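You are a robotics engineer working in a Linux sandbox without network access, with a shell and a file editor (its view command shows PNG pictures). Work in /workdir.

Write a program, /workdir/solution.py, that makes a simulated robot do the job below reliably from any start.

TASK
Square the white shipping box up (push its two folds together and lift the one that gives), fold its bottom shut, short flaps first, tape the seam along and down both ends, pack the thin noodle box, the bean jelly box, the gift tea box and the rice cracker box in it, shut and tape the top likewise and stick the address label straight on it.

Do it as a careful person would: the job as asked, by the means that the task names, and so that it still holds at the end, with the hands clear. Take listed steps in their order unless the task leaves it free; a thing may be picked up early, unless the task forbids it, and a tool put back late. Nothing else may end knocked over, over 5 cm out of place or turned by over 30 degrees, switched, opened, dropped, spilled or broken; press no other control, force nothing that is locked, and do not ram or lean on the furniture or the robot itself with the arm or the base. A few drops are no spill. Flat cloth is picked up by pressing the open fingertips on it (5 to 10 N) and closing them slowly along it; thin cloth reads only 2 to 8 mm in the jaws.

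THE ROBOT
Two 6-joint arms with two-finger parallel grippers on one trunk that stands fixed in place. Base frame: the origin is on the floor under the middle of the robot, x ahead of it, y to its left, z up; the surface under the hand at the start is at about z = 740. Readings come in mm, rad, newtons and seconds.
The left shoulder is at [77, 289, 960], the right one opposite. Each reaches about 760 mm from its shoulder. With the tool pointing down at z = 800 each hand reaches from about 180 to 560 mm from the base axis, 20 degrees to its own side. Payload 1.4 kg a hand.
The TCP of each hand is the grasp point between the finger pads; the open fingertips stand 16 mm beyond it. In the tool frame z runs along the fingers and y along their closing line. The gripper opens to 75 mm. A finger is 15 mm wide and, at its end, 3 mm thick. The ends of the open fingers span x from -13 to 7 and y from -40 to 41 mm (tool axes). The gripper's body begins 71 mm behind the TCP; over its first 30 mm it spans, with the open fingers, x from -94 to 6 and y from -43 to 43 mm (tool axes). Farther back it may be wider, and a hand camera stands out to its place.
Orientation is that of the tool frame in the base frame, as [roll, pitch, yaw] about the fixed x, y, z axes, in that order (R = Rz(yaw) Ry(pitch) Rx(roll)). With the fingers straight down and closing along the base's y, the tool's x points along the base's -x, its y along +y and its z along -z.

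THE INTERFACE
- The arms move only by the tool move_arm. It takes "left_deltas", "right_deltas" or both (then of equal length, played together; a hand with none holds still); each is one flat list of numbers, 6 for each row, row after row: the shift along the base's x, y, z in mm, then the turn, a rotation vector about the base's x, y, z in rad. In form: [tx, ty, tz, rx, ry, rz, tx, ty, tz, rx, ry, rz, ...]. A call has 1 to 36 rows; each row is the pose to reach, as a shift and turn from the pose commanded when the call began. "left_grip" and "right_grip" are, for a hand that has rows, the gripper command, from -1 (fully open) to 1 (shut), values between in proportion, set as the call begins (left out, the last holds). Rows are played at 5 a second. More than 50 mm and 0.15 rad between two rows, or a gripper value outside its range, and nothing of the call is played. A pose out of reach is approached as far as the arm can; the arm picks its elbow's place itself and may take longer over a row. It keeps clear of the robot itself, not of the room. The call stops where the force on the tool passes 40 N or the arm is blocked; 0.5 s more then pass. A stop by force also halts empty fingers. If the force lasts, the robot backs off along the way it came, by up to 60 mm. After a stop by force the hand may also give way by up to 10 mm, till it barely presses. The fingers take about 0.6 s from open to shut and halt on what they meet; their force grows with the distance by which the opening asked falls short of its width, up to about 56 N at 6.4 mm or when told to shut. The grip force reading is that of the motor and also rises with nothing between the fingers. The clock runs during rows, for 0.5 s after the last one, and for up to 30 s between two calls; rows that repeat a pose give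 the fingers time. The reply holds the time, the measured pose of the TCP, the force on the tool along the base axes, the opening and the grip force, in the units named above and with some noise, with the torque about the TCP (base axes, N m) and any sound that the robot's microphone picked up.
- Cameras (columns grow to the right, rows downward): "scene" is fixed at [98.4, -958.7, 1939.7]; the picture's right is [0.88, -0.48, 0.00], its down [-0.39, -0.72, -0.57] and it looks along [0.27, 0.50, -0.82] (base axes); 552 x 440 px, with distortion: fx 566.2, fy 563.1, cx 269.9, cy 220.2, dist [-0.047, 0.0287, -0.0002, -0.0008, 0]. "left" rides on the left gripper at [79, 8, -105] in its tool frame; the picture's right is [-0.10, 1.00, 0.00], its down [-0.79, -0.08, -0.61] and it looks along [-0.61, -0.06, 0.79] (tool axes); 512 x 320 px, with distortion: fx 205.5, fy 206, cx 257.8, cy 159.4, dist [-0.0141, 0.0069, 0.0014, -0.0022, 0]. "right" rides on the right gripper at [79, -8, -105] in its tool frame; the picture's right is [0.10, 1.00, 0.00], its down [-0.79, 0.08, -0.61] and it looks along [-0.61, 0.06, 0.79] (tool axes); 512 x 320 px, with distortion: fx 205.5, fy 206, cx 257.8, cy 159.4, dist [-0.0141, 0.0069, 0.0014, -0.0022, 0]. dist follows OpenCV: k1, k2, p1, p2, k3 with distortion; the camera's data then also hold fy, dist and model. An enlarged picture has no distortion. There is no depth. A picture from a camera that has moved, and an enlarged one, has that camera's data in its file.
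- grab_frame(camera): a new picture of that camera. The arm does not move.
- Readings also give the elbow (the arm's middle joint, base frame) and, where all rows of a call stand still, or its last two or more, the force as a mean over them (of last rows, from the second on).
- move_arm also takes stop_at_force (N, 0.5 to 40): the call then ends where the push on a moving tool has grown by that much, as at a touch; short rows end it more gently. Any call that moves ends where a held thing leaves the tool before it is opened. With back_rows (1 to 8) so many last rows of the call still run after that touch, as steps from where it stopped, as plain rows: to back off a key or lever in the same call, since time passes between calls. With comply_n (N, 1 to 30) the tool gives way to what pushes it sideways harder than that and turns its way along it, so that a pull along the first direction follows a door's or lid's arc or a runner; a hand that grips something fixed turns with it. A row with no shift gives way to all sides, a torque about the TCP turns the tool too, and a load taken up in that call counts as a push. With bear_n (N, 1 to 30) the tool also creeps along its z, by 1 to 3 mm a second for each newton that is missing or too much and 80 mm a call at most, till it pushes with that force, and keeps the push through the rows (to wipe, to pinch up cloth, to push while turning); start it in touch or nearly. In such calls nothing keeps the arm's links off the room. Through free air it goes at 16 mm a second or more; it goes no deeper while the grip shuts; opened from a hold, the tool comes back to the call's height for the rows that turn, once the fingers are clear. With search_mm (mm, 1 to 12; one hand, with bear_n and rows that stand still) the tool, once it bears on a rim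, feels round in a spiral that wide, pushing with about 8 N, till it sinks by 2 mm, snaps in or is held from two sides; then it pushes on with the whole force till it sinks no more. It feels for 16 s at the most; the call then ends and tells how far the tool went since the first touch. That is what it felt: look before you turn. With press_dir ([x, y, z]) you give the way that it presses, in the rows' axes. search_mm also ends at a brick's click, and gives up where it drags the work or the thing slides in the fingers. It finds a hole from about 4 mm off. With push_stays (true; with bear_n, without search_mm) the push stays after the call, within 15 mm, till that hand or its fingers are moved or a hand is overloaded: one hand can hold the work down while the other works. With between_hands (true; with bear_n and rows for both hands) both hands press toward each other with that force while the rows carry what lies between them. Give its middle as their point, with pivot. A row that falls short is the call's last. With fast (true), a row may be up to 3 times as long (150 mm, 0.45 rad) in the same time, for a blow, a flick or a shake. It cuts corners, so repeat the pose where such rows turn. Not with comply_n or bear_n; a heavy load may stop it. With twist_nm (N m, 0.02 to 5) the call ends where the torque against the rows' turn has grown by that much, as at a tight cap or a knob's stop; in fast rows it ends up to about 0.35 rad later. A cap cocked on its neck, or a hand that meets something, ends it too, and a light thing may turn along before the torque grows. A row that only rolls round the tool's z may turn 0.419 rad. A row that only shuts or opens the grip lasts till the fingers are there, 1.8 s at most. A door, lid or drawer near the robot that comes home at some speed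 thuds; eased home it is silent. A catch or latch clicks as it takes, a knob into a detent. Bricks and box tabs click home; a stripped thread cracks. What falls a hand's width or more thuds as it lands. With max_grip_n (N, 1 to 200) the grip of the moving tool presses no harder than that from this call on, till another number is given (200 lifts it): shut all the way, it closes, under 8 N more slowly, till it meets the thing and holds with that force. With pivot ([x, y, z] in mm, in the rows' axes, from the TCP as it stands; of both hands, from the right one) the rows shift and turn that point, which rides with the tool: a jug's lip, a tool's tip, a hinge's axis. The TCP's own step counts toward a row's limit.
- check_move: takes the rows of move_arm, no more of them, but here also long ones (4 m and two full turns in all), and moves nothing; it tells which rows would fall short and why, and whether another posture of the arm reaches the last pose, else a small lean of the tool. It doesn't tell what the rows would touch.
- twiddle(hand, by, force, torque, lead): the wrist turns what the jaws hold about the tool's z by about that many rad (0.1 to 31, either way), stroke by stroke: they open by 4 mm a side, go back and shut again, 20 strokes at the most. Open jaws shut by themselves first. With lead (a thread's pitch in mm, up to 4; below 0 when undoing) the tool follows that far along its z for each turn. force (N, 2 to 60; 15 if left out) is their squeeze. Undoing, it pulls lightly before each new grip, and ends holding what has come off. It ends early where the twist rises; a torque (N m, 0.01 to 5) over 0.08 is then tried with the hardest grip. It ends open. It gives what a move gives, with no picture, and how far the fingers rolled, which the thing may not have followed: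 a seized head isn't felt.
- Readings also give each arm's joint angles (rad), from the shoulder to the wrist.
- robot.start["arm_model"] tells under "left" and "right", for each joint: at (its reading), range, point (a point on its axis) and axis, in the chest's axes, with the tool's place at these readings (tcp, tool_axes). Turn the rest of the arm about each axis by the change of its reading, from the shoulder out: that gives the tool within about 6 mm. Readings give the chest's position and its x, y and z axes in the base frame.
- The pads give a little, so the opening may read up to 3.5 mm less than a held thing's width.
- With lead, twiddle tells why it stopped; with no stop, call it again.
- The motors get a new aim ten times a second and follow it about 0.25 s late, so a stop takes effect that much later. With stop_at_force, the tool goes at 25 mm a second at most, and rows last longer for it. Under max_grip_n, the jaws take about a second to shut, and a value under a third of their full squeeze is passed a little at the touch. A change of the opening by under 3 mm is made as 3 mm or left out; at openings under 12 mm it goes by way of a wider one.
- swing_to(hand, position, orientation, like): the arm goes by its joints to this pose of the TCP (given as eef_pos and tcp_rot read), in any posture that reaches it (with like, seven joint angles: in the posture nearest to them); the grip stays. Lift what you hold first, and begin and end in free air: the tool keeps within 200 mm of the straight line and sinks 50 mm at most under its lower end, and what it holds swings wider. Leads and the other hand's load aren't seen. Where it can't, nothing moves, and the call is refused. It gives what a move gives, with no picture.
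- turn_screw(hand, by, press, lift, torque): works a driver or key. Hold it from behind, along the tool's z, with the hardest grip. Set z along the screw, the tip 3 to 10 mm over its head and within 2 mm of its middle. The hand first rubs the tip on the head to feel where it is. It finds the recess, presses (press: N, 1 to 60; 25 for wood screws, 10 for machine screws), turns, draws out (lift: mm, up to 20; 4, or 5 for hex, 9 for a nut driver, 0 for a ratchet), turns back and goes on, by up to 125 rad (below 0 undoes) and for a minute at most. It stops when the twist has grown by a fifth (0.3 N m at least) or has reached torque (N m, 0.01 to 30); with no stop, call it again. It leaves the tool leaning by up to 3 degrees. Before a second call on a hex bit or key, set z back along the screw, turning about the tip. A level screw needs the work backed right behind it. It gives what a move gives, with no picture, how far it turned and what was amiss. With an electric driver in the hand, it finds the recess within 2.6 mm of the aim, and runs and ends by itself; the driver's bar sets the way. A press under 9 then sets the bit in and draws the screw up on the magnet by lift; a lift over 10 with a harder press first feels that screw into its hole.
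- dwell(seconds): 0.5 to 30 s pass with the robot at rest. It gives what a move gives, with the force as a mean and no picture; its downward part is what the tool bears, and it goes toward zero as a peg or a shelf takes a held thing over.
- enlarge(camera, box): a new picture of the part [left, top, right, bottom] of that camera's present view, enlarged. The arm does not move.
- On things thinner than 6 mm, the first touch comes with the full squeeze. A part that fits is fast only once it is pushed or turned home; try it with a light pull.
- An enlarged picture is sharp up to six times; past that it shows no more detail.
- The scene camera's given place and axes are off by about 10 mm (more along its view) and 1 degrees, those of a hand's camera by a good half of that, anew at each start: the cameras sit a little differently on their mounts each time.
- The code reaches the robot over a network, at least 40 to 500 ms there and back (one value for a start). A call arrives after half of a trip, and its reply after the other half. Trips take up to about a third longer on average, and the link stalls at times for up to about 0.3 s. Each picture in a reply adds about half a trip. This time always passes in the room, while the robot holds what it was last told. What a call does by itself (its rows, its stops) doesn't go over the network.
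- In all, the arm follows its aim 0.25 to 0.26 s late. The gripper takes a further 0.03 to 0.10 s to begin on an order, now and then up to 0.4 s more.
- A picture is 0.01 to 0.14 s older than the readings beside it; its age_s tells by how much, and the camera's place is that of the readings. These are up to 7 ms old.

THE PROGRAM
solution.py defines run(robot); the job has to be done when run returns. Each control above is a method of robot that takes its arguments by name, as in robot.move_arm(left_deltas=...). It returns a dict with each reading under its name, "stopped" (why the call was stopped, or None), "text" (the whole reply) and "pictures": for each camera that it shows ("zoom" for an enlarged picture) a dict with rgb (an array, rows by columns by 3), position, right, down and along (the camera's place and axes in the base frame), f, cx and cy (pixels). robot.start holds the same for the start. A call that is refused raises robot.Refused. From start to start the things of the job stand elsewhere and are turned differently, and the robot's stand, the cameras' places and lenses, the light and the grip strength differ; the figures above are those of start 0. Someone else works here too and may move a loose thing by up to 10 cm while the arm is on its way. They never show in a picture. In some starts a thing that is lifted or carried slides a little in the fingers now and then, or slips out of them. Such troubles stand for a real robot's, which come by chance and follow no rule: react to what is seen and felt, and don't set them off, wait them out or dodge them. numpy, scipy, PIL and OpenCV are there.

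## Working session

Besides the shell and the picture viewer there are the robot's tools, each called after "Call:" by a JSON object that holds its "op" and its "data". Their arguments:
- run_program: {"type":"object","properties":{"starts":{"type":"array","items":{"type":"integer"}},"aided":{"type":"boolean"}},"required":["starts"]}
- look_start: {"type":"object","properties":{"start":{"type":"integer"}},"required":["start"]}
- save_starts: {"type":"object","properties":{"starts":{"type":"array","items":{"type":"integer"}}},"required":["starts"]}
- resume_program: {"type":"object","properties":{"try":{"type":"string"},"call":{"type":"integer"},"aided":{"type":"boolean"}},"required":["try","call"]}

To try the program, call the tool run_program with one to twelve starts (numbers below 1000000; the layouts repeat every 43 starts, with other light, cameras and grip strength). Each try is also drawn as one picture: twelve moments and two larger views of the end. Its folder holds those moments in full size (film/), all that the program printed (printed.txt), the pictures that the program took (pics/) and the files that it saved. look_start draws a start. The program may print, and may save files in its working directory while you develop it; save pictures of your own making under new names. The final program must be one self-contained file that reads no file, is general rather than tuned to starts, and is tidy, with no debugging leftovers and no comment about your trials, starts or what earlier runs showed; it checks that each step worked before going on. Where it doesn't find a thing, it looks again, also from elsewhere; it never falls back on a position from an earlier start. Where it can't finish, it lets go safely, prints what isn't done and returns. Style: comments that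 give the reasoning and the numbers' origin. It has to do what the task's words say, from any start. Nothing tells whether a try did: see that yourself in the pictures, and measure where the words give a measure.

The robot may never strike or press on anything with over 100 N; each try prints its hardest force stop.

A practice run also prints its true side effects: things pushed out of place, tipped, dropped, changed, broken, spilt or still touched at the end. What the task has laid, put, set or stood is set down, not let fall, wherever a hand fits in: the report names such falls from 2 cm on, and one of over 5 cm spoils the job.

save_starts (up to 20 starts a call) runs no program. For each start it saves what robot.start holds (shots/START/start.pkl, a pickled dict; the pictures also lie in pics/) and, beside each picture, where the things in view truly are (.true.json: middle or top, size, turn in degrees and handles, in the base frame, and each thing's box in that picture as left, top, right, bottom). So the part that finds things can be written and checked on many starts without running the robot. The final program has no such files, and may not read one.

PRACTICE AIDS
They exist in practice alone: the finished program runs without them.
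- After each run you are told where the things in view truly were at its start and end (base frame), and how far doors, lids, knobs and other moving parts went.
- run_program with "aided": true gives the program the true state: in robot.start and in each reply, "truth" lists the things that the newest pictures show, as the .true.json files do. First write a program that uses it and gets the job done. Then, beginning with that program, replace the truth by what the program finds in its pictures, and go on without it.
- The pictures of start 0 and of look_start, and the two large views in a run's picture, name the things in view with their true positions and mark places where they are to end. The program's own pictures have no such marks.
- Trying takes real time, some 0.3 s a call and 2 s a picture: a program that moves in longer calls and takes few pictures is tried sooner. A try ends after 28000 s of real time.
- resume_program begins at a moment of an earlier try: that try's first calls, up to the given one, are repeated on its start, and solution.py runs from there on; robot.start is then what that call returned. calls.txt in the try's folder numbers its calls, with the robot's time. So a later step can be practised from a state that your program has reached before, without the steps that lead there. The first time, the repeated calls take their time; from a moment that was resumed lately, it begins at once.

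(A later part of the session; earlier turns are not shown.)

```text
truly, parts that move: white shipping box left bottom flap turns from 90 (shut) to 0 (open) degrees: 0 at the start, 0 to 0 on the way, 0 at the end; white shipping box front bottom flap turns from 90 (shut) to 0 (open) degrees: 0 at the start, 0 to 0 on the way, 0 at the end; white shipping box left wall turns from 90 (shut) to 0 (open) degrees: 2 at the start, 2 to 2 on the way, 2 at the end; white shipping box back bottom flap turns from 90 (shut) to 0 (open) degrees: 0 at the start, 0 to 0 on the way, 0 at the end; white shipping box back wall turns from 90 (shut) to 0 (open) degrees: 178 at the start, 178 to 178 on the way, 178 at the end; white shipping box left top flap turns from 90 (shut) to 0 (open) degrees: 0 at the start, 0 to 0 on the way, 0 at the end; white shipping box front top flap turns from 90 (shut) to 0 (open) degrees: 0 at the start, 0 to 0 on the way, 0 at the end; white shipping box right bottom flap turns from 90 (shut) to 0 (open) degrees: -0 at the start, -0 to -0 on the way, -0 at the end
Trouble with squaring the box: the flat carton does not slide to the working place
Trouble with squaring the box: the flat carton does not slide to the working place
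Trouble with squaring the box: the flat carton does not slide to the working place
Trouble with squaring the box: the flat carton does not slide to the working place
Not done: squaring the box, standing it up, setting it straight, folding the bottom shut, taping the bottom, turning the box over, packing, setting it straight again, folding the top shut, taping the top, laying the label on, smoothing it down, putting the tape gun back.

start 37: the program ran to its end; ended at 1698 s after 798 calls; force stops 0; side effects: none; picture: runs/100_start37/film.png
truly, at the start (base frame, mm): thin noodle box middle [555.0, 296.0, 754.0], turned -98.0 degrees; white shipping box inside top [385.0, -180.0, 828.0], turned -66.0 degrees; bean jelly box middle [409.0, 372.0, 755.0], turned -47.0 degrees; gift tea box middle [356.0, 40.0, 760.0], turned 163.0 degrees; rice cracker box middle [350.0, 179.0, 760.0], turned 3.0 degrees; address label middle [537.0, 108.0, 815.0], turned -85.0 degrees; white shipping box left bottom flap middle [330.0, -166.0, 749.0], turned to 0.0 degrees (shut 90.0, open 0.0); white shipping box front bottom flap middle [340.0, -200.0, 742.0], turned to 0.0 degrees (shut 90.0, open 0.0); white shipping box left wall middle [412.0, -130.0, 749.0], turned to 2.0 degrees (shut 90.0, open 0.0); white shipping box left top flap middle [494.0, -93.0, 749.0], turned to 0.0 degrees (shut 90.0, open 0.0); white shipping box front top flap middle [512.0, -124.0, 742.0], turned to 0.0 degrees (shut 90.0, open 0.0); white shipping box back bottom flap middle [409.0, -355.0, 752.0], turned to 0.0 degrees (shut 90.0, open 0.0); white shipping box back wall middle [495.0, -317.0, 752.0], turned to 178.0 degrees (shut 90.0, open 0.0); white shipping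 box right bottom flap middle [427.0, -386.0, 745.0], turned to -0.0 degrees (shut 90.0, open 0.0)
truly, at the end (base frame, mm): white shipping box middle [383.0, -326.0, 792.0], turned 174.0 degrees; address label middle [398.0, -200.0, 845.0], turned -97.0 degrees; white shipping box front top flap middle [388.0, -283.0, 843.0], turned to 90.1 degrees (shut 90.0, open 0.0); blue tape gun middle [560.0, -535.0, 769.0], turned 12.0 degrees; white shipping box right top flap middle [313.0, -231.0, 839.0], turned to 89.9 degrees (shut 90.0, open 0.0); white shipping box left top flap middle [470.0, -248.0, 839.0], turned to 89.9 degrees (shut 90.0, open 0.0); white shipping box front bottom flap middle [388.0, -283.0, 742.0], turned to 90.0 degrees (shut 90.0, open 0.0); white shipping box back top flap middle [395.0, -196.0, 843.0], turned to 90.2 degrees (shut 90.0, open 0.0); white shipping box right wall middle [270.0, -227.0, 792.0], turned to 89.3 degrees (shut 90.0, open 0.0)
truly, parts that move: white shipping box left bottom flap turns from 90 (shut) to 0 (open) degrees: 0 at the start, 0 to 107.2 on the way, 89.7 at the end; white shipping box front bottom flap turns from 90 (shut) to 0 (open) degrees: 0 at the start, 0 to 90.3 on the way, 90 at the end; white shipping box left wall turns from 90 (shut) to 0 (open) degrees: 2 at the start, 2 to 135 on the way, 89.3 at the end; white shipping box left top flap turns from 90 (shut) to 0 (open) degrees: 0 at the start, 0 to 97.9 on the way, 89.9 at the end; white shipping box front top flap turns from 90 (shut) to 0 (open) degrees: 0 at the start, -2.3 to 90.3 on the way, 90.1 at the end; white shipping box back bottom flap turns from 90 (shut) to 0 (open) degrees: 0 at the start, 0 to 90.3 on the way, 90 at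 the end; white shipping box back wall turns from 90 (shut) to 0 (open) degrees: 178 at the start, 45 to 178 on the way, 90.7 at the end; white shipping box right bottom flap turns from 90 (shut) to 0 (open) degrees: -0 at the start, -0 to 101.5 on the way, 89.7 at the end
Trouble with packing: stopped in row 7 (right hand): the held thing left the tool; the commanded pose is now the measured one

start 38: the program ran to its end; ended at 1751 s after 830 calls; force stops 0; side effects: none; picture: runs/100_start38/film.png
truly, at the start (base frame, mm): white shipping box middle [408.0, -168.0, 742.0], turned -75.0 degrees; thin noodle box middle [453.0, 335.0, 754.0], turned 158.0 degrees; white shipping box inside top [365.0, -180.0, 828.0], turned -75.0 degrees; bean jelly box middle [407.0, 53.0, 755.0], turned -168.0 degrees; gift tea box middle [332.0, 169.0, 760.0], turned 3.0 degrees; rice cracker box middle [515.0, 176.0, 760.0], turned -107.0 degrees; address label middle [606.0, 132.0, 815.0], turned -93.0 degrees; white shipping box left bottom flap middle [312.0, -158.0, 749.0], turned to 0.0 degrees (shut 90.0, open 0.0); white shipping box front bottom flap middle [318.0, -193.0, 742.0], turned to 0.0 degrees (shut 90.0, open 0.0); white shipping box left wall middle [399.0, -134.0, 749.0], turned to 2.0 degrees (shut 90.0, open 0.0); white shipping box left top flap middle [486.0, -111.0, 749.0], turned to 0.0 degrees (shut 90.0, open 0.0); white shipping box front top flap middle [499.0, -144.0, 742.0], turned to 0.0 degrees (shut 90.0, open 0.0); white shipping box back bottom flap middle [361.0, -357.0, 752.0], turned to 0.0 degrees (shut 90.0, open 0.0); white shipping box back wall middle [452.0, -333.0, 752.0], turned to 178.0 degrees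 (shut 90.0, open 0.0); white shipping box back top flap middle [543.0, -308.0, 752.0], turned to 0.0 degrees (shut 90.0, open 0.0)
truly, at the end (base frame, mm): white shipping box middle [393.0, -327.0, 792.0], turned 173.0 degrees; address label middle [407.0, -199.0, 845.0], turned -97.0 degrees; blue tape gun middle [504.0, -589.0, 769.0], turned -4.0 degrees; white shipping box front top flap middle [398.0, -284.0, 843.0], turned to 90.1 degrees (shut 90.0, open 0.0); white shipping box right top flap middle [325.0, -231.0, 839.0], turned to 89.9 degrees (shut 90.0, open 0.0); white shipping box left top flap middle [481.0, -250.0, 839.0], turned to 89.9 degrees (shut 90.0, open 0.0); white shipping box front bottom flap middle [398.0, -284.0, 742.0], turned to 90.0 degrees (shut 90.0, open 0.0); white shipping box back top flap middle [408.0, -197.0, 843.0], turned to 90.1 degrees (shut 90.0, open 0.0); white shipping box right wall middle [282.0, -226.0, 792.0], turned to 89.7 degrees (shut 90.0, open 0.0)
truly, parts that move: white shipping box left bottom flap turns from 90 (shut) to 0 (open) degrees: 0 at the start, 0 to 104.5 on the way, 89.7 at the end; white shipping box front bottom flap turns from 90 (shut) to 0 (open) degrees: 0 at the start, -0.8 to 90.3 on the way, 90 at the end; white shipping box left wall turns from 90 (shut) to 0 (open) degrees: 2 at the start, 2 to 135 on the way, 89.7 at the end; white shipping box left top flap turns from 90 (shut) to 0 (open) degrees: 0 at the start, 0 to 102.9 on the way, 89.9 at the end; white shipping box front top flap turns from 90 (shut) to 0 (open) degrees: 0 at the start, -1.1 to 90.3 on the way, 90.1 at the end; white shipping box back bottom flap turns from 90 (shut) to 0 (open) degrees: 0 at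 the start, 0 to 90.3 on the way, 90 at the end; white shipping box back wall turns from 90 (shut) to 0 (open) degrees: 178 at the start, 45 to 178 on the way, 90.3 at the end; white shipping box back top flap turns from 90 (shut) to 0 (open) degrees: 0 at the start, 0 to 90.3 on the way, 90.1 at the end

start 39: the program ran to its end; ended at 1559 s after 740 calls; force stops 0; side effects: none; picture: runs/100_start39/film.png
truly, at the start (base frame, mm): white shipping box middle [392.0, -111.0, 742.0], turned -78.0 degrees; thin noodle box middle [675.0, 289.0, 754.0], turned 112.0 degrees; white shipping box inside top [348.0, -120.0, 828.0], turned -78.0 degrees; bean jelly box middle [372.0, 72.0, 755.0], turned 7.0 degrees; gift tea box middle [354.0, 171.0, 760.0], turned 7.0 degrees; rice cracker box middle [490.0, 330.0, 760.0], turned -159.0 degrees; address label middle [527.0, 125.0, 815.0], turned -79.0 degrees; white shipping box left bottom flap middle [296.0, -96.0, 749.0], turned to 0.0 degrees (shut 90.0, open 0.0); white shipping box front bottom flap middle [300.0, -131.0, 742.0], turned to 0.0 degrees (shut 90.0, open 0.0); white shipping box left wall middle [384.0, -76.0, 749.0], turned to 2.0 degrees (shut 90.0, open 0.0); white shipping box left top flap middle [472.0, -57.0, 749.0], turned to 0.0 degrees (shut 90.0, open 0.0); white shipping box back bottom flap middle [336.0, -297.0, 752.0], turned to 0.0 degrees (shut 90.0, open 0.0); white shipping box front top flap middle [483.0, -91.0, 742.0], turned to 0.0 degrees (shut 90.0, open 0.0); white shipping box back wall middle [428.0, -277.0, 752.0], turned to 178.0 degrees (shut 90.0, open 0.0); white shipping box back top flap middle [519.0, -257.0, 752.0], turned to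 0.0 degrees (shut 90.0, open 0.0); label feeder middle [553.0, 130.0, 777.0], turned -79.0 degrees
truly, at the end (base frame, mm): white shipping box middle [392.0, -323.0, 792.0], turned 175.0 degrees; address label middle [407.0, -194.0, 845.0], turned -95.0 degrees; blue tape gun middle [486.0, -578.0, 769.0], turned 21.0 degrees; white shipping box front top flap middle [396.0, -280.0, 843.0], turned to 90.1 degrees (shut 90.0, open 0.0); white shipping box right top flap middle [321.0, -229.0, 839.0], turned to 89.9 degrees (shut 90.0, open 0.0); white shipping box left top flap middle [477.0, -243.0, 839.0], turned to 89.9 degrees (shut 90.0, open 0.0); white shipping box front bottom flap middle [396.0, -280.0, 742.0], turned to 90.0 degrees (shut 90.0, open 0.0); white shipping box back top flap middle [402.0, -193.0, 843.0], turned to 90.1 degrees (shut 90.0, open 0.0); white shipping box right wall middle [278.0, -225.0, 792.0], turned to 89.6 degrees (shut 90.0, open 0.0)
truly, parts that move: white shipping box left bottom flap turns from 90 (shut) to 0 (open) degrees: 0 at the start, 0 to 105.7 on the way, 89.7 at the end; white shipping box front bottom flap turns from 90 (shut) to 0 (open) degrees: 0 at the start, 0 to 90.3 on the way, 90 at the end; white shipping box left wall turns from 90 (shut) to 0 (open) degrees: 2 at the start, 2 to 135 on the way, 89.6 at the end; white shipping box left top flap turns from 90 (shut) to 0 (open) degrees: 0 at the start, 0 to 102.9 on the way, 89.9 at the end; white shipping box back bottom flap turns from 90 (shut) to 0 (open) degrees: 0 at the start, 0 to 90.3 on the way, 90 at the end; white shipping box front top flap turns from 90 (shut) to 0 (open) degrees: 0 at the start, -0.6 to 90.3 on the way, 90.1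 at the end; white shipping box back wall turns from 90 (shut) to 0 (open) degrees: 178 at the start, 45 to 178 on the way, 90.4 at the end; white shipping box back top flap turns from 90 (shut) to 0 (open) degrees: 0 at the start, -1 to 90.3 on the way, 90.1 at the end

start 40: the program ran to its end; ended at 500 s after 218 calls; force stops 0; side effects: none; picture: runs/100_start40/film.png
truly, at the start (base frame, mm): white shipping box middle [540.0, -304.0, 742.0], turned -84.0 degrees; thin noodle box middle [523.0, 163.0, 754.0], turned 98.0 degrees; white shipping box inside top [496.0, -308.0, 828.0], turned -84.0 degrees; bean jelly box middle [380.0, 151.0, 755.0], turned -169.0 degrees; gift tea box middle [468.0, -101.0, 760.0], turned 68.0 degrees; rice cracker box middle [386.0, 28.0, 760.0], turned -86.0 degrees; address label middle [617.0, 6.0, 815.0], turned -85.0 degrees; white shipping box left bottom flap middle [447.0, -278.0, 749.0], turned to 0.0 degrees (shut 90.0, open 0.0); white shipping box front bottom flap middle [447.0, -314.0, 742.0], turned to 0.0 degrees (shut 90.0, open 0.0); white shipping box left wall middle [536.0, -269.0, 749.0], turned to 2.0 degrees (shut 90.0, open 0.0); white shipping box back bottom flap middle [465.0, -483.0, 752.0], turned to 0.0 degrees (shut 90.0, open 0.0); white shipping box left top flap middle [626.0, -259.0, 749.0], turned to 0.0 degrees (shut 90.0, open 0.0); white shipping box front top flap middle [633.0, -294.0, 742.0], turned to 0.0 degrees (shut 90.0, open 0.0); white shipping box right bottom flap middle [473.0, -517.0, 745.0], turned to -0.0 degrees (shut 90.0, open 0.0); white shipping box back wall middle [558.0, -473.0, 752.0], turned to 178.0 degrees (shut 90.0,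 open 0.0)
truly, at the end (base frame, mm): white shipping box middle [382.0, -541.0, 742.0], turned -45.0 degrees; thin noodle box middle [523.0, 163.0, 754.0], turned 98.0 degrees; white shipping box inside top [351.0, -573.0, 828.0], turned -45.0 degrees; bean jelly box middle [380.0, 151.0, 755.0], turned -169.0 degrees; gift tea box middle [468.0, -101.0, 760.0], turned 68.0 degrees; rice cracker box middle [386.0, 28.0, 760.0], turned -86.0 degrees; address label middle [617.0, 6.0, 815.0], turned -85.0 degrees; white shipping box left wall middle [357.0, -516.0, 749.0], turned to 2.0 degrees (shut 90.0, open 0.0); white shipping box left bottom flap middle [294.0, -580.0, 749.0], turned to 0.0 degrees (shut 90.0, open 0.0); white shipping box front bottom flap middle [316.0, -608.0, 742.0], turned to 0.0 degrees (shut 90.0, open 0.0); white shipping box left top flap middle [420.0, -452.0, 749.0], turned to 0.0 degrees (shut 90.0, open 0.0); white shipping box front top flap middle [448.0, -474.0, 742.0], turned to 0.0 degrees (shut 90.0, open 0.0); blue tape gun middle [300.0, -752.0, 769.0], turned -31.0 degrees; white shipping box back wall middle [503.0, -660.0, 752.0], turned to 178.0 degrees (shut 90.0, open 0.0); white shipping box back bottom flap middle [437.0, -727.0, 752.0], turned to -0.0 degrees (shut 90.0, open 0.0); white shipping box back top flap middle [569.0, -593.0, 752.0], turned to 0.0 degrees (shut 90.0, open 0.0)
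truly, parts that move: white shipping box left bottom flap turns from 90 (shut) to 0 (open) degrees: 0 at the start, 0 to 0 on the way, 0 at the end; white shipping box front bottom flap turns from 90 (shut) to 0 (open) degrees: 0 at the start, 0 to 0 on the way, 0 at the end; white shipping box left wall turns from 90 (shut) to 0 (open) degrees: 2 at the start, 2 to 2 on the way, 2 at the end; white shipping box back bottom flap turns from 90 (shut) to 0 (open) degrees: 0 at the start, -0.1 to 0 on the way, -0 at the end; white shipping box left top flap turns from 90 (shut) to 0 (open) degrees: 0 at the start, 0 to 0 on the way, 0 at the end; white shipping box front top flap turns from 90 (shut) to 0 (open) degrees: 0 at the start, 0 to 0 on the way, 0 at the end; white shipping box right bottom flap turns from 90 (shut) to 0 (open) degrees: -0 at the start, -0 to -0 on the way, -0 at the end; white shipping box back wall turns from 90 (shut) to 0 (open) degrees: 178 at the start, 178 to 178 on the way, 178 at the end
Trouble with squaring the box: the flat carton does not slide to the working place
Trouble with squaring the box: no hand gets at the flat carton
Trouble with squaring the box: no hand gets at the flat carton
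Trouble with squaring the box: no hand gets at the flat carton
Not done: squaring the box, standing it up, setting it straight, folding the bottom shut, taping the bottom, turning the box over, packing, setting it straight again, folding the top shut, taping the top, laying the label on, smoothing it down, putting the tape gun back.

start 41: the program ran to its end; ended at 1604 s after 722 calls; force stops 0; side effects: none; picture: runs/100_start41/film.png
truly, at the start (base frame, mm): white shipping box middle [367.0, -117.0, 742.0], turned -76.0 degrees; thin noodle box middle [616.0, 281.0, 754.0], turned -160.0 degrees; white shipping box inside top [324.0, -127.0, 828.0], turned -76.0 degrees; bean jelly box middle [459.0, 105.0, 755.0], turned -92.0 degrees; gift tea box middle [336.0, 120.0, 760.0], turned -7.0 degrees; rice cracker box middle [368.0, 293.0, 760.0], turned 73.0 degrees; address label middle [584.0, 129.0, 815.0], turned -82.0 degrees; white shipping box left bottom flap middle [271.0, -104.0, 749.0], turned to 0.0 degrees (shut 90.0, open 0.0); white shipping box front bottom flap middle [276.0, -139.0, 742.0], turned to 0.0 degrees (shut 90.0, open 0.0); white shipping box left wall middle [359.0, -83.0, 749.0], turned to 2.0 degrees (shut 90.0, open 0.0); white shipping box left top flap middle [446.0, -61.0, 749.0], turned to 0.0 degrees (shut 90.0, open 0.0); white shipping box front top flap middle [458.0, -94.0, 742.0], turned to 0.0 degrees (shut 90.0, open 0.0); white shipping box back bottom flap middle [316.0, -304.0, 752.0], turned to 0.0 degrees (shut 90.0, open 0.0); white shipping box back wall middle [407.0, -282.0, 752.0], turned to 178.0 degrees (shut 90.0, open 0.0); white shipping box right bottom flap middle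 [328.0, -337.0, 745.0], turned to -0.0 degrees (shut 90.0, open 0.0); white shipping box right wall middle [416.0, -316.0, 745.0], turned to 2.0 degrees (shut 90.0, open 0.0)
truly, at the end (base frame, mm): white shipping box middle [403.0, -326.0, 792.0], turned 174.0 degrees; address label middle [415.0, -196.0, 845.0], turned -97.0 degrees; blue tape gun middle [533.0, -547.0, 769.0], turned 8.0 degrees; white shipping box front top flap middle [408.0, -283.0, 843.0], turned to 90.1 degrees (shut 90.0, open 0.0); white shipping box right top flap middle [333.0, -231.0, 839.0], turned to 89.8 degrees (shut 90.0, open 0.0); white shipping box front bottom flap middle [408.0, -283.0, 742.0], turned to 90.0 degrees (shut 90.0, open 0.0); white shipping box back top flap middle [415.0, -196.0, 843.0], turned to 90.1 degrees (shut 90.0, open 0.0); white shipping box right wall middle [290.0, -227.0, 792.0], turned to 89.3 degrees (shut 90.0, open 0.0)
truly, parts that move: white shipping box left bottom flap turns from 90 (shut) to 0 (open) degrees: 0 at the start, 0 to 95.7 on the way, 89.7 at the end; white shipping box front bottom flap turns from 90 (shut) to 0 (open) degrees: 0 at the start, -0.2 to 90.3 on the way, 90 at the end; white shipping box left wall turns from 90 (shut) to 0 (open) degrees: 2 at the start, 2 to 135 on the way, 89.3 at the end; white shipping box left top flap turns from 90 (shut) to 0 (open) degrees: 0 at the start, 0 to 104 on the way, 89.8 at the end; white shipping box front top flap turns from 90 (shut) to 0 (open) degrees: 0 at the start, -20.1 to 90.3 on the way, 90.1 at the end; white shipping box back bottom flap turns from 90 (shut) to 0 (open) degrees: 0 at the start, -0.2 to 90.3 on the way, 90 at the end; white shipping box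 back wall turns from 90 (shut) to 0 (open) degrees: 178 at the start, 45 to 178 on the way, 90.7 at the end; white shipping box right bottom flap turns from 90 (shut) to 0 (open) degrees: -0 at the start, -0 to 106.3 on the way, 89.7 at the end
Trouble with laying the label on: stopped in row 1 (left hand): the held thing left the tool; the commanded pose is now the measured one

start 42: the program ran to its end; ended at 1669 s after 692 calls; force stops 0; side effects: none; picture: runs/100_start42/film.png
truly, at the start (base frame, mm): thin noodle box middle [513.0, 228.0, 754.0], turned 136.0 degrees; white shipping box inside top [310.0, -249.0, 828.0], turned -74.0 degrees; bean jelly box middle [362.0, -43.0, 755.0], turned -3.0 degrees; gift tea box middle [326.0, 68.0, 760.0], turned -176.0 degrees; rice cracker box middle [375.0, 177.0, 760.0], turned 51.0 degrees; address label middle [501.0, 5.0, 815.0], turned -117.0 degrees; white shipping box left wall middle [343.0, -203.0, 749.0], turned to 2.0 degrees (shut 90.0, open 0.0); white shipping box left bottom flap middle [256.0, -228.0, 749.0], turned to 0.0 degrees (shut 90.0, open 0.0); white shipping box front bottom flap middle [262.0, -263.0, 742.0], turned to 0.0 degrees (shut 90.0, open 0.0); white shipping box left top flap middle [429.0, -178.0, 749.0], turned to 0.0 degrees (shut 90.0, open 0.0); white shipping box front top flap middle [442.0, -211.0, 742.0], turned to 0.0 degrees (shut 90.0, open 0.0); white shipping box back wall middle [400.0, -400.0, 752.0], turned to 178.0 degrees (shut 90.0, open 0.0); white shipping box back bottom flap middle [310.0, -426.0, 752.0], turned to 0.0 degrees (shut 90.0, open 0.0); label feeder middle [525.0, -7.0, 777.0], turned -117.0 degrees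; white shipping box back top flap middle [490.0, -374.0, 752.0], turned to 0.0 degrees (shut 90.0, open 0.0)
truly, at the end (base frame, mm): white shipping box middle [403.0, -363.0, 792.0], turned 176.0 degrees; address label middle [415.0, -238.0, 845.0], turned -94.0 degrees; blue tape gun middle [428.0, -599.0, 769.0], turned 9.0 degrees; white shipping box front top flap middle [406.0, -320.0, 843.0], turned to 90.1 degrees (shut 90.0, open 0.0); white shipping box right top flap middle [330.0, -271.0, 839.0], turned to 89.8 degrees (shut 90.0, open 0.0); white shipping box left top flap middle [487.0, -282.0, 839.0], turned to 89.8 degrees (shut 90.0, open 0.0); white shipping box back top flap middle [411.0, -233.0, 843.0], turned to 90.1 degrees (shut 90.0, open 0.0); white shipping box front bottom flap middle [406.0, -320.0, 742.0], turned to 90.0 degrees (shut 90.0, open 0.0); white shipping box right wall middle [287.0, -268.0, 792.0], turned to 89.7 degrees (shut 90.0, open 0.0); box leaflet middle [728.0, -452.0, 873.0], turned -88.0 degrees; white shipping box back wall middle [414.0, -189.0, 792.0], turned to 90.3 degrees (shut 90.0, open 0.0)
truly, parts that move: white shipping box left wall turns from 90 (shut) to 0 (open) degrees: 2 at the start, 2 to 135 on the way, 89.7 at the end; white shipping box left bottom flap turns from 90 (shut) to 0 (open) degrees: 0 at the start, 0 to 107.7 on the way, 89.7 at the end; white shipping box front bottom flap turns from 90 (shut) to 0 (open) degrees: 0 at the start, -0.5 to 90.3 on the way, 90 at the end; white shipping box left top flap turns from 90 (shut) to 0 (open) degrees: 0 at the start, 0 to 104 on the way, 89.8 at the end; white shipping box front top flap turns from 90 (shut) to 0 (open) degrees: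 0 at the start, -0.6 to 90.3 on the way, 90.1 at the end; white shipping box back wall turns from 90 (shut) to 0 (open) degrees: 178 at the start, 45 to 178 on the way, 90.3 at the end; white shipping box back bottom flap turns from 90 (shut) to 0 (open) degrees: 0 at the start, 0 to 90.3 on the way, 90 at the end; white shipping box back top flap turns from 90 (shut) to 0 (open) degrees: 0 at the start, -0.2 to 90.3 on the way, 90.1 at the end
```

```bash
cd /workdir
cat src/steps1.py
```

```text
from survey import *

LONG, WIDE = 240.0, 170.0           # the carton between its creases; the card adds 3.5 mm all round
SIDE = {'left': -1, 'right': 1}


def gun_blocks(pose):
    return [part_of(pose, (-90, -18), (128, 22, 45)), part_of(pose, (38, 9), (100, 100, 58)), part_of(pose, (110, -25), (88, 75, 58))]


def halfway(gun, target):
    """The gun is turned late on its way, so that its nose first gets clear of what it lay beside."""
    return np.r_[(gun[:2] + target[:2]) / 2, gun[2] + wrap(target[2] - gun[2]) / 5]


def apart(some, others):
    return min(min(a.distance(b.outline()).min(), b.distance(a.outline()).min()) for a in some for b in others)


def poking(toward, lean, swing=0.0):
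    """Fingers leaning `lean` degrees, their tips' edge level, pointing `toward` but turned `swing` degrees away from the robot."""
    away = cross(Z, toward) * np.sign(cross(Z, toward)[0])
    ahead = cosd(swing) * toward + sind(swing) * away
    return tool(sind(lean) * ahead - cosd(lean) * Z, sind(swing) * toward - cosd(swing) * away)


# The outline of the shut fingers: points on their four edges, from the tip up (tool axes).
SHUT_FINGERS = np.array([(x, s * (3 + 0.33 * d), -d) for d in range(0, 50, 2) for s in (-1, 1)
                         for x in (6, -np.interp(d, [0, 24, 38, 52], [7, 22, 33, 50]))])


def against(p, n, R, edge):
    """The pose in which the shut fingers, their tip as high as p, touch a wall over p; it faces n and ends at the height `edge`."""
    points = SHUT_FINGERS @ R.T
    points = points[points[:, 2] <= edge - p[2]]
    depth = points @ n
    return by_tip(p - points[depth < depth.min() + 1].mean(0) * [1, 1, 0], R)


def raised(pose, by):
    return pose[0] + by * Z, pose[1]


class GunHold:
    """A grip on the gun's handle, `along` mm from the gun's middle, the fingers leaning toward the roll."""
    WEIGHT, CENTRE, ROLLER = 4.7, vec(22, -3, 29), vec(141.5, -50.5, 29)

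    def __init__(self, along, lean, camera):
        self.grip = vec(along, -18, 29)
        self.axes = tool(sind(lean) * X - cosd(lean) * Z, camera * X)          # the tool's axes in the gun's

    def in_tool(self, point):
        return (point - self.grip) @ self.axes

    def lying(self, gun, up=0.0, tilt=0.0):
        """The hand's pose at a gun that lies on the table."""
        G = turn(Z, gun[2])
        return vec(gun[0], gun[1], TABLE + up) + G @ self.grip, G @ turn(X, tilt) @ self.axes

    def rolling(self, roller, backward, lean, push=0 * Z):
        """The hand's pose with the roller at this point and the gun upright, its top leaning away from `backward`."""
        down = -cosd(lean) * Z - sind(lean) * backward
        side = cross(-Z, backward)
        R = np.c_[down, cross(side, down), side] @ self.axes
        return roller - R @ self.in_tool(self.ROLLER), R, push


# Only with the camera toward the roll do the wrist's limits allow taping; the gun has to be parked to suit that grip.
TAPING = GunHold(-53, 18, 1)


class Opening(Survey):
    def obstacles(self, but=None):
        feeder = part_of(self.label, (14, 0), (143, 120, 76))           # with the label's overhang
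        return [feeder] + [item for name, item in self.goods.items() if name != but]

    def outward(self, h, p, lean, x=None):
        """Fingers leaning away from the arm's foot, which lengthens its reach."""
        ahead = unit((p - self.arm[h].base) * [1, 1, 0])
        return tool(sind(lean) * ahead - cosd(lean) * Z, -ahead - Z if x is None else x)

    def spare(self, h, pose, blocks, gap=0.0):
        """How far the arm stays from the blocks with its hand at this pose, or swinging from one pose to another."""
        ends = [self.arm[h].posture(end)[0] for end in (pose if isinstance(pose, list) else [pose])]
        balls = np.vstack([part for q in np.linspace(ends[0], ends[-1], 8 * len(ends) - 7) for part in self.arm[h].parts(q, gap)[:7]])
        return min((block.distance(balls[:, :3]) - balls[:, 3]).min() for block in blocks)

    def in_reach(self, h, pose):
        """A pose in free air, shifted toward the arm's foot or away from it as far as its reach demands."""
        inward = unit((self.arm[h].base - pose[0]) * [1, 1, 0])
        inward *= 1 if np.hypot(*(pose[0] + pose[1] @ WRIST - self.arm[h].base)[:2]) > 330 else -1
        options = []
        for by in range(0, 200, 10):
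            shifted = pose[0] + by * inward, pose[1]
            room = min(self.room(h, [shifted]), 0.1)
            options.append((room - by / 2000, shifted))                 # a shift that gains next to nothing is not made
            if room == 0.1:
                break
        return max(options, key=lambda option: option[0])[1]

    def above(self, h, pose, height):
        return self.in_reach(h, raised(pose, TABLE + height - pose[0][2]))

    def lane(self, h, pose, height):
        """The way straight up from a pose to this height, bent toward the arm's foot only where its reach demands."""
        return [self.above(h, pose, z) for z in np.linspace(pose[0][2] - TABLE, height, 5)[1:]]

    def back_off(self, h):
        """From wherever it is, the hand lets go, draws back along its fingers and rises over the things near it."""
        if np.abs(self.joints(h) - np.radians(WATCH[h])).max() < 0.2:
            return
        p, R = self.pose(h)
        if h == 'right' or self.slant is None:
            self.move(**{h: (p, R)}, hold=3, grip={h: max(-1, 1 - (self.gap(h) + 12) / 37.5)}, max_grip_n=200)
        back = self.in_reach(h, (p - 45 * R[:, 2], R))
        crosses = self.box and (self.box.distance(p) < 120 or SIDE[h] * (p[1] - self.box.c[1]) > 0)
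        self.move(**{h: [back] + self.lane(h, back, max(back[0][2] - TABLE, self.box.size[2] + 55 if crosses else 0, 150))}, speed=60)

    def recover(self):
        """After trouble: what a hand still carries is put back, and both hands come to rest."""
        for h in HANDS:
            if h in self.held:
                self.grip(h, 1, 8)                                      # gently shut jaws take a second to show that they are empty
            if h in self.held and self.gap(h) < 10:                     # the gun's handle and the goods are over 20 mm thick
                self.lost = self.held.pop(h)[0]
                self.strayed.add(self.lost)
                self.arm[h].load, self.arm[h].works_at = (0.0, 0 * Z), TIP * Z
            if h in self.held:
                self.move(**{h: self.in_reach(h, raised(self.pose(h), 50))}, speed=60)
                self.held[h][1]()
            self.back_off(h)
        self.rest()

    # ------------------------------------------------------------ making room

    def choose_station(self):
        """Where the carton is worked on: near the table's edge, clear of the things on the left, and in the left arm's reach."""
        def merit(station):
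            things = self.obstacles()
            turning = min(block.distance(vec(*station[:2], TABLE)) for block in things) - 152       # half the carton's diagonal
            spare = min(apart([flat_block(station)], things) - 5, turning - 10, self.left_lean(station)[1])
            return min(spare, 20) - abs(station[1] + 235) / 8 - station[0] / 8

        nearest = np.clip(self.edge + 115, 400, 450)
        stations = [vec(x, y, -90) for x in (nearest, nearest + 20) for y in range(-295, -210, 10)]
        self.station = max((s for s in stations if np.linalg.norm(s[:2] - self.arm['left'].base[:2]) < 685), key=merit)

    def choose_parking(self):
        """A pose for the gun, right of the carton and of the hand at its fold, in which the taping grip can take it."""
        keep_off = [flat_block(self.flat), part_of(self.station, (115, 0), (476, 274, 14))]
        spots = []
        for out in range(430, 521, 15):
            for bearing in range(-76, -39, 3):
                for yaw in bearing + vec(70, 76, 84):
                    grip = self.arm['right'].base + turn(Z, bearing) @ (out * X)
                    gun = np.r_[(grip - turn(Z, yaw) @ TAPING.grip)[:2], yaw]
                    if gun[0] + 22 > self.edge + 35:                    # its weight well on the table
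                        spots.append((min(apart(gun_blocks(gun), keep_off), 35) - abs(bearing + 55) / 3 - abs(out - 460) / 8, gun))
        for _, gun in sorted(spots, key=lambda spot: -spot[0]):
            if self.room('right', [TAPING.lying(gun, up) for up in (0, 45)]) > 0.14:
                return gun
        raise Trouble('there is no place to park the tape gun')

    def take_gun(self, hold, tilt=0.0):
        """Grips the gun where it lies. Returns False if it is not as expected, so that the caller plans anew."""
        at = lambda up: hold.lying(self.gun, up, tilt)
        self.swing(right=self.above('right', at(0), 150), hold=1, grip={'right': -0.7})
        before = self.gun
        self.see_gun()
        if np.abs(wrap(self.gun - before)).max() > 10:
            return False
        self.move(right=at(45))
        self.settle(right=at(45))
        if self.gun_has_moved():
            return False
        self.move(right=at(2), speed=50)
        self.grip('right', 1, 6, max_grip_n=200)
        if not 14 < self.gap('right') < 28:                             # the handle is 22 mm thick
            self.grip('right', -0.7)
            self.move(right=at(60))
            return False
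        self.arm['right'].load = (hold.WEIGHT, hold.in_tool(hold.CENTRE))
        self.held['right'] = 'gun', lambda: self.bring_gun(hold, self.gun)
        return True

    def bring_gun(self, hold, gun):
        self.swing(right=self.above('right', hold.lying(gun), 175))
        self.lay_gun(hold, gun)

    def lay_gun(self, hold, gun):
        self.move(right=hold.lying(gun, 22))
        self.settle(right=hold.lying(gun, 22), within=3, tries=1)
        self.move(right=hold.lying(gun, 2), speed=40)
        self.arm['right'].load, self.arm['right'].works_at = (0.0, 0 * Z), TIP * Z
        self.move(right=hold.lying(gun, 1))
        self.gun = gun
        del self.held['right']
        self.grip('right', -0.7)
        self.move(right=[hold.lying(gun, 45), self.above('right', hold.lying(gun), 150)], hold=1)

    def gun_route(self, targets):
        """The first of the targets to which one grip brings the gun, or else a place where it lies turned part of the way; and that grip."""
        short = wrap(targets[0][2] - self.gun[2])
        stages = [np.r_[(self.home + self.parking)[:2] / 2, self.gun[2] + np.sign(short) * by] for by in (100, 70, 40) if by < abs(short)]
        best = -np.inf, None
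        for group in (targets, stages):
            for tilt, target, camera, lean in product((0, -6, -12, -18, 6, 12, 18), group, (-1, 1), (0, 15, 30, 43, -15)):
                hold = GunHold(-72, lean, camera)
                way = [hold.lying(self.gun, 0, tilt), hold.lying(self.gun, 45, tilt), hold.lying(halfway(self.gun, target), 24), hold.lying(target, 45), hold.lying(target)]
                room = self.room('right', way)
                if room > best[0] and self.box:
                    room = min(room, self.spare('right', way[0], [self.box], 64) / 50)
                if room >= 0.1:
                    return target, hold, tilt
                best = max(best, (room, (target, hold, tilt)), key=lambda option: option[0])
        return best[1]

    def shift_gun(self, targets):
        """Carries the gun, just off the table, to the first of the targets that is in reach."""
        at = lambda target: np.linalg.norm(self.gun[:2] - target[:2]) < 15 and abs(wrap(self.gun[2] - target[2])) < 6
        if self.lost == 'gun':
            self.gun, self.lost = self.find_gun(self.look_aside()), None
        if at(targets[0]):
            return
        for _ in range(6):
            target, hold, tilt = self.gun_route(targets)
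            self.note('shift gun', self.gun, target, hold.axes[:, 2], hold.axes[0, 0], tilt)  #dev
            if self.take_gun(hold, tilt):
                self.move(right=hold.lying(self.gun, 24, tilt), speed=60)
                self.move(right=hold.lying(halfway(self.gun, target), 24))
                self.lay_gun(hold, target)
                self.see_gun()
                self.note('gun lies', self.gun, truth=True)  #dev
                if at(target) and any(target is final for final in targets):
                    return self.rest('right')
        raise Trouble('the tape gun does not go where it should')

    def make_room(self):
        self.choose_station()
        self.parking = self.choose_parking()
        self.shift_gun([self.parking])

    def dragging(self, h, start, shift, others, gap=0.0):
        """The way on which the fingertips, pressed on a thing's top, draw it along; None if there is no room for the hand."""
        end, push = start + shift, 1.5 * unit(shift) - 5 * Z
        for lean in range(0, 57, 8):
            at = lambda p, push=0 * Z: (*by_tip(p, self.outward(h, start, lean)), push)
            way = [at(start + 30 * Z), at(start + 8 * Z), at(start - 2 * Z, -5 * Z), at(start - 2 * Z, push), at(end - 2 * Z, push), at(end), at(end + 50 * Z)]
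            if self.room(h, way, gap) > 0.08 and min(self.spare(h, at(p), others, gap) for p in (start, (start + end) / 2, end)) > 5:
                return way
        return None

    def drag(self, grip, **ways):
        self.swing(**{h: self.above(h, way[0], 150) for h, way in ways.items()}, grip={h: grip for h in ways})
        self.move(**{h: way[0] for h, way in ways.items()})
        self.move(**{h: way[1:] for h, way in ways.items()}, speed=70)

    def left_stop(self, flat, how, off=0.0, up=0.0, push=0.0):
        """The left fingertips at the left fold; on the table they press down, so that they do not ride over it."""
        block = flat_block(flat)
        tip = block.c - (208 + off) * block.u + up * Z
        return (*by_tip(tip, poking(block.u, *how)), push * block.u - (up <= 0) * (2 + push / 5) * Z)

    def left_lean(self, flat):
        """The lean and swing in which the left hand best gets at the left fold, and how far it then stays from other things."""
        options = []
        for how in ((30, 0), (32, 25), (32, 45), (38, 0), (38, 25), (38, 45), (46, 25), (30, -20), (22, 0)):
            room = self.room('left', [self.left_stop(flat, how, *at) for at in ((10, 25), (-15, 0))])
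            spare = min(100 * room, self.spare('left', self.left_stop(flat, how, 10), self.obstacles()))
            options.append((how, min(spare, 20)))
            if spare > 12:
                break
        return max(options, key=lambda option: option[1])

    def next_place(self):
        """Where the flat carton goes next: one that lies crosswise first to where it has room to turn, and then round by stages."""
        block, short = flat_block(self.flat), wrap(self.station[2] - self.flat[2])
        if abs(short) < 36:
            return flat_block(self.station)
        x = np.clip(self.free_to - 266, max(self.edge + 70, 340), self.station[0])      # its corners are 249 mm from its middle
        y = max((y for y in range(-320, -200, 10) if min(thing.distance(vec(x, y, TABLE)) for thing in self.obstacles()) > 266), default=-330)
        there = block.c[0] < x + 17 and abs(block.c[1] - y) < 17        # the soft arms do not drag it by much less
        return Block((x, y, block.yaw + there * np.sign(short) * 30), block.size)

    def drag_flat(self):
        """Draws the flat carton on: with a hand on either side if there is room for the left one, which also turns it."""
        others, block, place = self.obstacles() + gun_blocks(self.gun), flat_block(self.flat), self.next_place()
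        change = np.r_[(place.c - block.c)[:2], wrap(place.yaw - block.yaw)]
        for share, out in product((1, 0.6, 0.3), (175, 140, 100, 70)):
            goal = Block(block.pose + share * change, block.size)
            aside = wrap(-90 - (block.yaw + goal.yaw) / 2)
            aside *= abs(aside) > 30
            ways = {}
            for h in HANDS:
                along, across = SIDE[h] * out * cosd(aside), SIDE[h] * np.clip(out * sind(aside), -105, 105)
                start = block.at(along, across, min(0, along + 35) / 28)                # the upper layer slopes down to the left fold
                ways[h] = self.dragging(h, start, goal.at(along, across) - block.at(along, across), others, 75)
            if all(ways.values()):
                self.note('two', share, out, goal.pose)  #dev
                return self.drag(-1, **ways)
        way = self.dragging('right', block.at(0), np.clip(goal.c - block.c, -25, 25) - 50 * Y, others, 75)
        if not way:
            raise Trouble('no hand gets at the flat carton')
        self.drag(-1, right=way)

    def lay_out(self):
        """Brings the flat carton to the station."""
        for _ in range(16):
            self.rest()
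            views = self.look()
            self.flat = self.find_flat(views)
            if self.check_goods(views):
                self.choose_station()
            miss = self.flat - self.station
            self.note('flat', self.flat, self.station, truth=True)  #dev
            if np.abs(miss[:2]).max() < 16 and abs(wrap(miss[2])) < 6 and self.left_lean(self.flat)[1] > 3:
                return
            self.drag_flat()
        raise Trouble('the flat carton does not slide to the working place')

    # ------------------------------------------------------------ squaring

    def right_fold(self, flat, how, angle, off=0.0, push=0.0, up=0.0):
        """The right fingertips on the right fold when the carton has opened to this angle."""
        block = flat_block(flat)
        steep = np.interp(angle, [2, 70, 90, 110], [1, 35, 60, 75])     # along the diagonal at first, then from above
        out = cosd(steep) * block.u + sind(steep) * Z
        corner = block.c + (38 + WIDE * cosd(angle)) * block.u + (2.5 + WIDE * sind(angle) + up) * Z
        return (*by_tip(corner + off * out, poking(-block.u, *how)), -push * out)

    def at_folds(self, flat, angle):
        """Brings the hands over the two folds of the carton, which is open to this angle. Returns their poses there, as functions."""
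        lean = self.left_lean(flat)[0]
        how = self.choose('right', lambda *how: [self.right_fold(flat, how, a, 12) for a in (angle, 50, 90, 140)],
                          [(20, 0), (20, 15), (22, 30), (26, 45)][:3 if angle < 10 else None], 0.1)
        stop, fold = (lambda *a: self.left_stop(flat, lean, *a)), (lambda *a, **k: self.right_fold(flat, how, *a, **k))
        over = fold(angle, 9, up=85) if angle < 10 else self.right_fold(flat, (26, 45), angle, 9, up=45)
        self.swing(left=self.above('left', stop(10), 110), right=self.in_reach('right', over), grip={'left': 1, 'right': 1})
        self.move(left=stop(10, 20), right=fold(angle, 9, up=12))
        return stop, fold

    def crack_open(self, height):
        """Pushes the two folds together and lifts the right one. Returns the hands' poses, or None if the carton stayed flat.

        height: of the right fingertips over the table. They have to meet the crease itself: 2 mm higher they
        slip over the fold, lower they only push the under layer."""
        flat = self.flat.copy()
        stop, fold = self.at_folds(flat, 2)
        self.move(left=stop(10, -1), right=fold(2, 9, up=-13), speed=40)
        hover = max(self.tip('left')[2] - TABLE + 2, 0.5)               # leaning fingers would jam if they slid on the table
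        crease = self.tip('right')[2] + height
        up = crease - TABLE - 8.4
        for _ in range(8):
            self.move(right=fold(2, 6, up=up), speed=40)
            miss = crease - self.tip('right')[2]
            if abs(miss) < 0.5:
                break
            up += 0.8 * miss
        self.note('crease', crease, _, miss)  #dev
        self.move(left=[stop(10, hover), stop(-17, hover)], speed=20)   # pushes the carton on to the right fingertips
        flat[:2] += 5 * flat_block(flat).u[:2]
        self.move(left=stop(0, -1, 5), right=fold(2, push=5, up=up - 1))
        self.move(left=stop(0, -1, 11), right=fold(5, push=11), hold=1)
        span = lambda: np.linalg.norm(self.tip('right') - self.tip('left'))
        before = span()
        if before > 390:
            self.move(left=[stop(0, -1, push) for push in (22, 22, 22, 11, 11)],
                      right=[fold(a, push=push) for a, push in ((7, 22), (17, 22), (17, 22), (20, 11), (36, 11))], speed=50, hold=1)
        self.note('span', before, before - span(), truth=True)  #dev
        if 6 < before - span() < 35:                                    # open to 30 degrees, the diagonal is 14 mm shorter
            return stop, fold
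        self.move(left=stop(0, -2, 3), right=fold(20 if before > 390 else 10, push=3), speed=60)
        self.move(left=[stop(8, 30), stop(8, 90)], right=[self.in_reach('right', fold(15, 25, up=up)) for up in (0, 70)], speed=50)
        self.rest()
        return None

    def bend_over(self, stop, fold, angle):
        """Bends the carton from this angle on to its stop at 135 degrees; after 8 s there, it springs back to about square."""
        self.move(left=stop(0, -2, 5), right=[fold(a, push=6) for a in np.linspace(angle, 82, 4)], speed=70)
        self.move(left=stop(0, -1, 1), right=fold(93, push=9))
        self.move(left=[stop(12, 15), stop(45, 90), stop(160, 170)])
        self.move(right=[fold(a, push=7) for a in (105, 120, 134)], speed=60, hold=40)
        self.note('over', truth=True)  #dev
        self.move(right=[fold(a, push=push) for a, push in ((120, 4), (105, 2), (97, 0))] + [fold(97, up=25)], speed=50)
        self.move(right=self.above('right', fold(97), 260))
        self.rest()

    def square(self):
        """Opens the flat carton to a tube."""
        for height in (8.5, 7.7, 9.2, 8.3, 7.0, 10.0):
            if self.box:
                return
            self.lay_out()
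            hands = self.crack_open(height)
            if hands:
                self.box = Block(self.flat, TUBE.size)
                return self.bend_over(*hands, 45)
        raise Trouble('the flat carton does not open')

    def square_again(self):
        """Bends a tube that leans back toward flat over once more."""
        angle = min(90 - self.shear, 80)
        stop, fold = self.at_folds(self.box.pose, angle)
        self.move(left=stop(10, 3), right=fold(angle, 9), speed=40)
        self.move(left=stop(-3, 3), speed=20)
        self.bend_over(stop, fold, angle)

    def tumble(self, pinch, high, low, ahead, bias=0.0):
        """Tips the carton a quarter turn away from the robot: pinched off its middle by its ends, it swings by its own weight.

        pinch: across and height of the fingertips; they rise to `high`, go `ahead` of the station and sink to `low`.
        bias: how much higher the right ones take it, which presses a leaning tube toward square."""
        box, station = self.box, Block(self.station, (0, 0, 0))

        def at(h, how, p, u, off=0.0, push=0.0):
            inward = -SIDE[h] * u
            return (*by_tip(p + SIDE[h] * bias / 2 * Z - (LONG / 2 + 4 + off) * inward, poking(inward, *how)), push * inward)

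        start = box.c + pinch[0] * box.v + pinch[1] * Z
        top, end = station.at(0, ahead, high), station.at(0, ahead, low)
        over = lambda p: p * [1, 1, 0] + (TABLE + 200) * Z
        how = {h: self.choose(h, lambda *how: [at(h, how, over(start), box.u, 50), at(h, how, start, box.u), at(h, how, top, station.u),
                                               at(h, how, over(end), station.u, 50)],
                              [(a, s) for s in (0, 20, 35) for a in (38, 46, 54)]) for h in HANDS}
        taking = lambda *a, **k: {h: at(h, how[h], start, box.u, *a, **k) for h in HANDS}
        both = lambda p, *a, **k: {h: at(h, how[h], p, station.u, *a, **k) for h in HANDS}
        self.swing(**{h: self.in_reach(h, at(h, how[h], over(start), box.u, 50)) for h in HANDS}, grip={'left': 1, 'right': 1})
        self.move(**taking(14))
        self.settle(**taking(14))
        self.move(**taking(-6), speed=30)
        self.move(**taking(push=9.5))
        self.note('pinch', truth=True)  #dev
        self.move(**both(top, push=9.5), speed=60, hold=6)
        self.note('top', truth=True)  #dev
        self.move(**both(end, push=9), speed=30)
        self.move(**{h: [both(end)[h], both(end, 30)[h]] for h in HANDS}, speed=60)
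        self.move(**{h: self.in_reach(h, pose) for h, pose in both(over(end), 50).items()})
        self.rest()
        self.box = Block(self.station, box.size)
```

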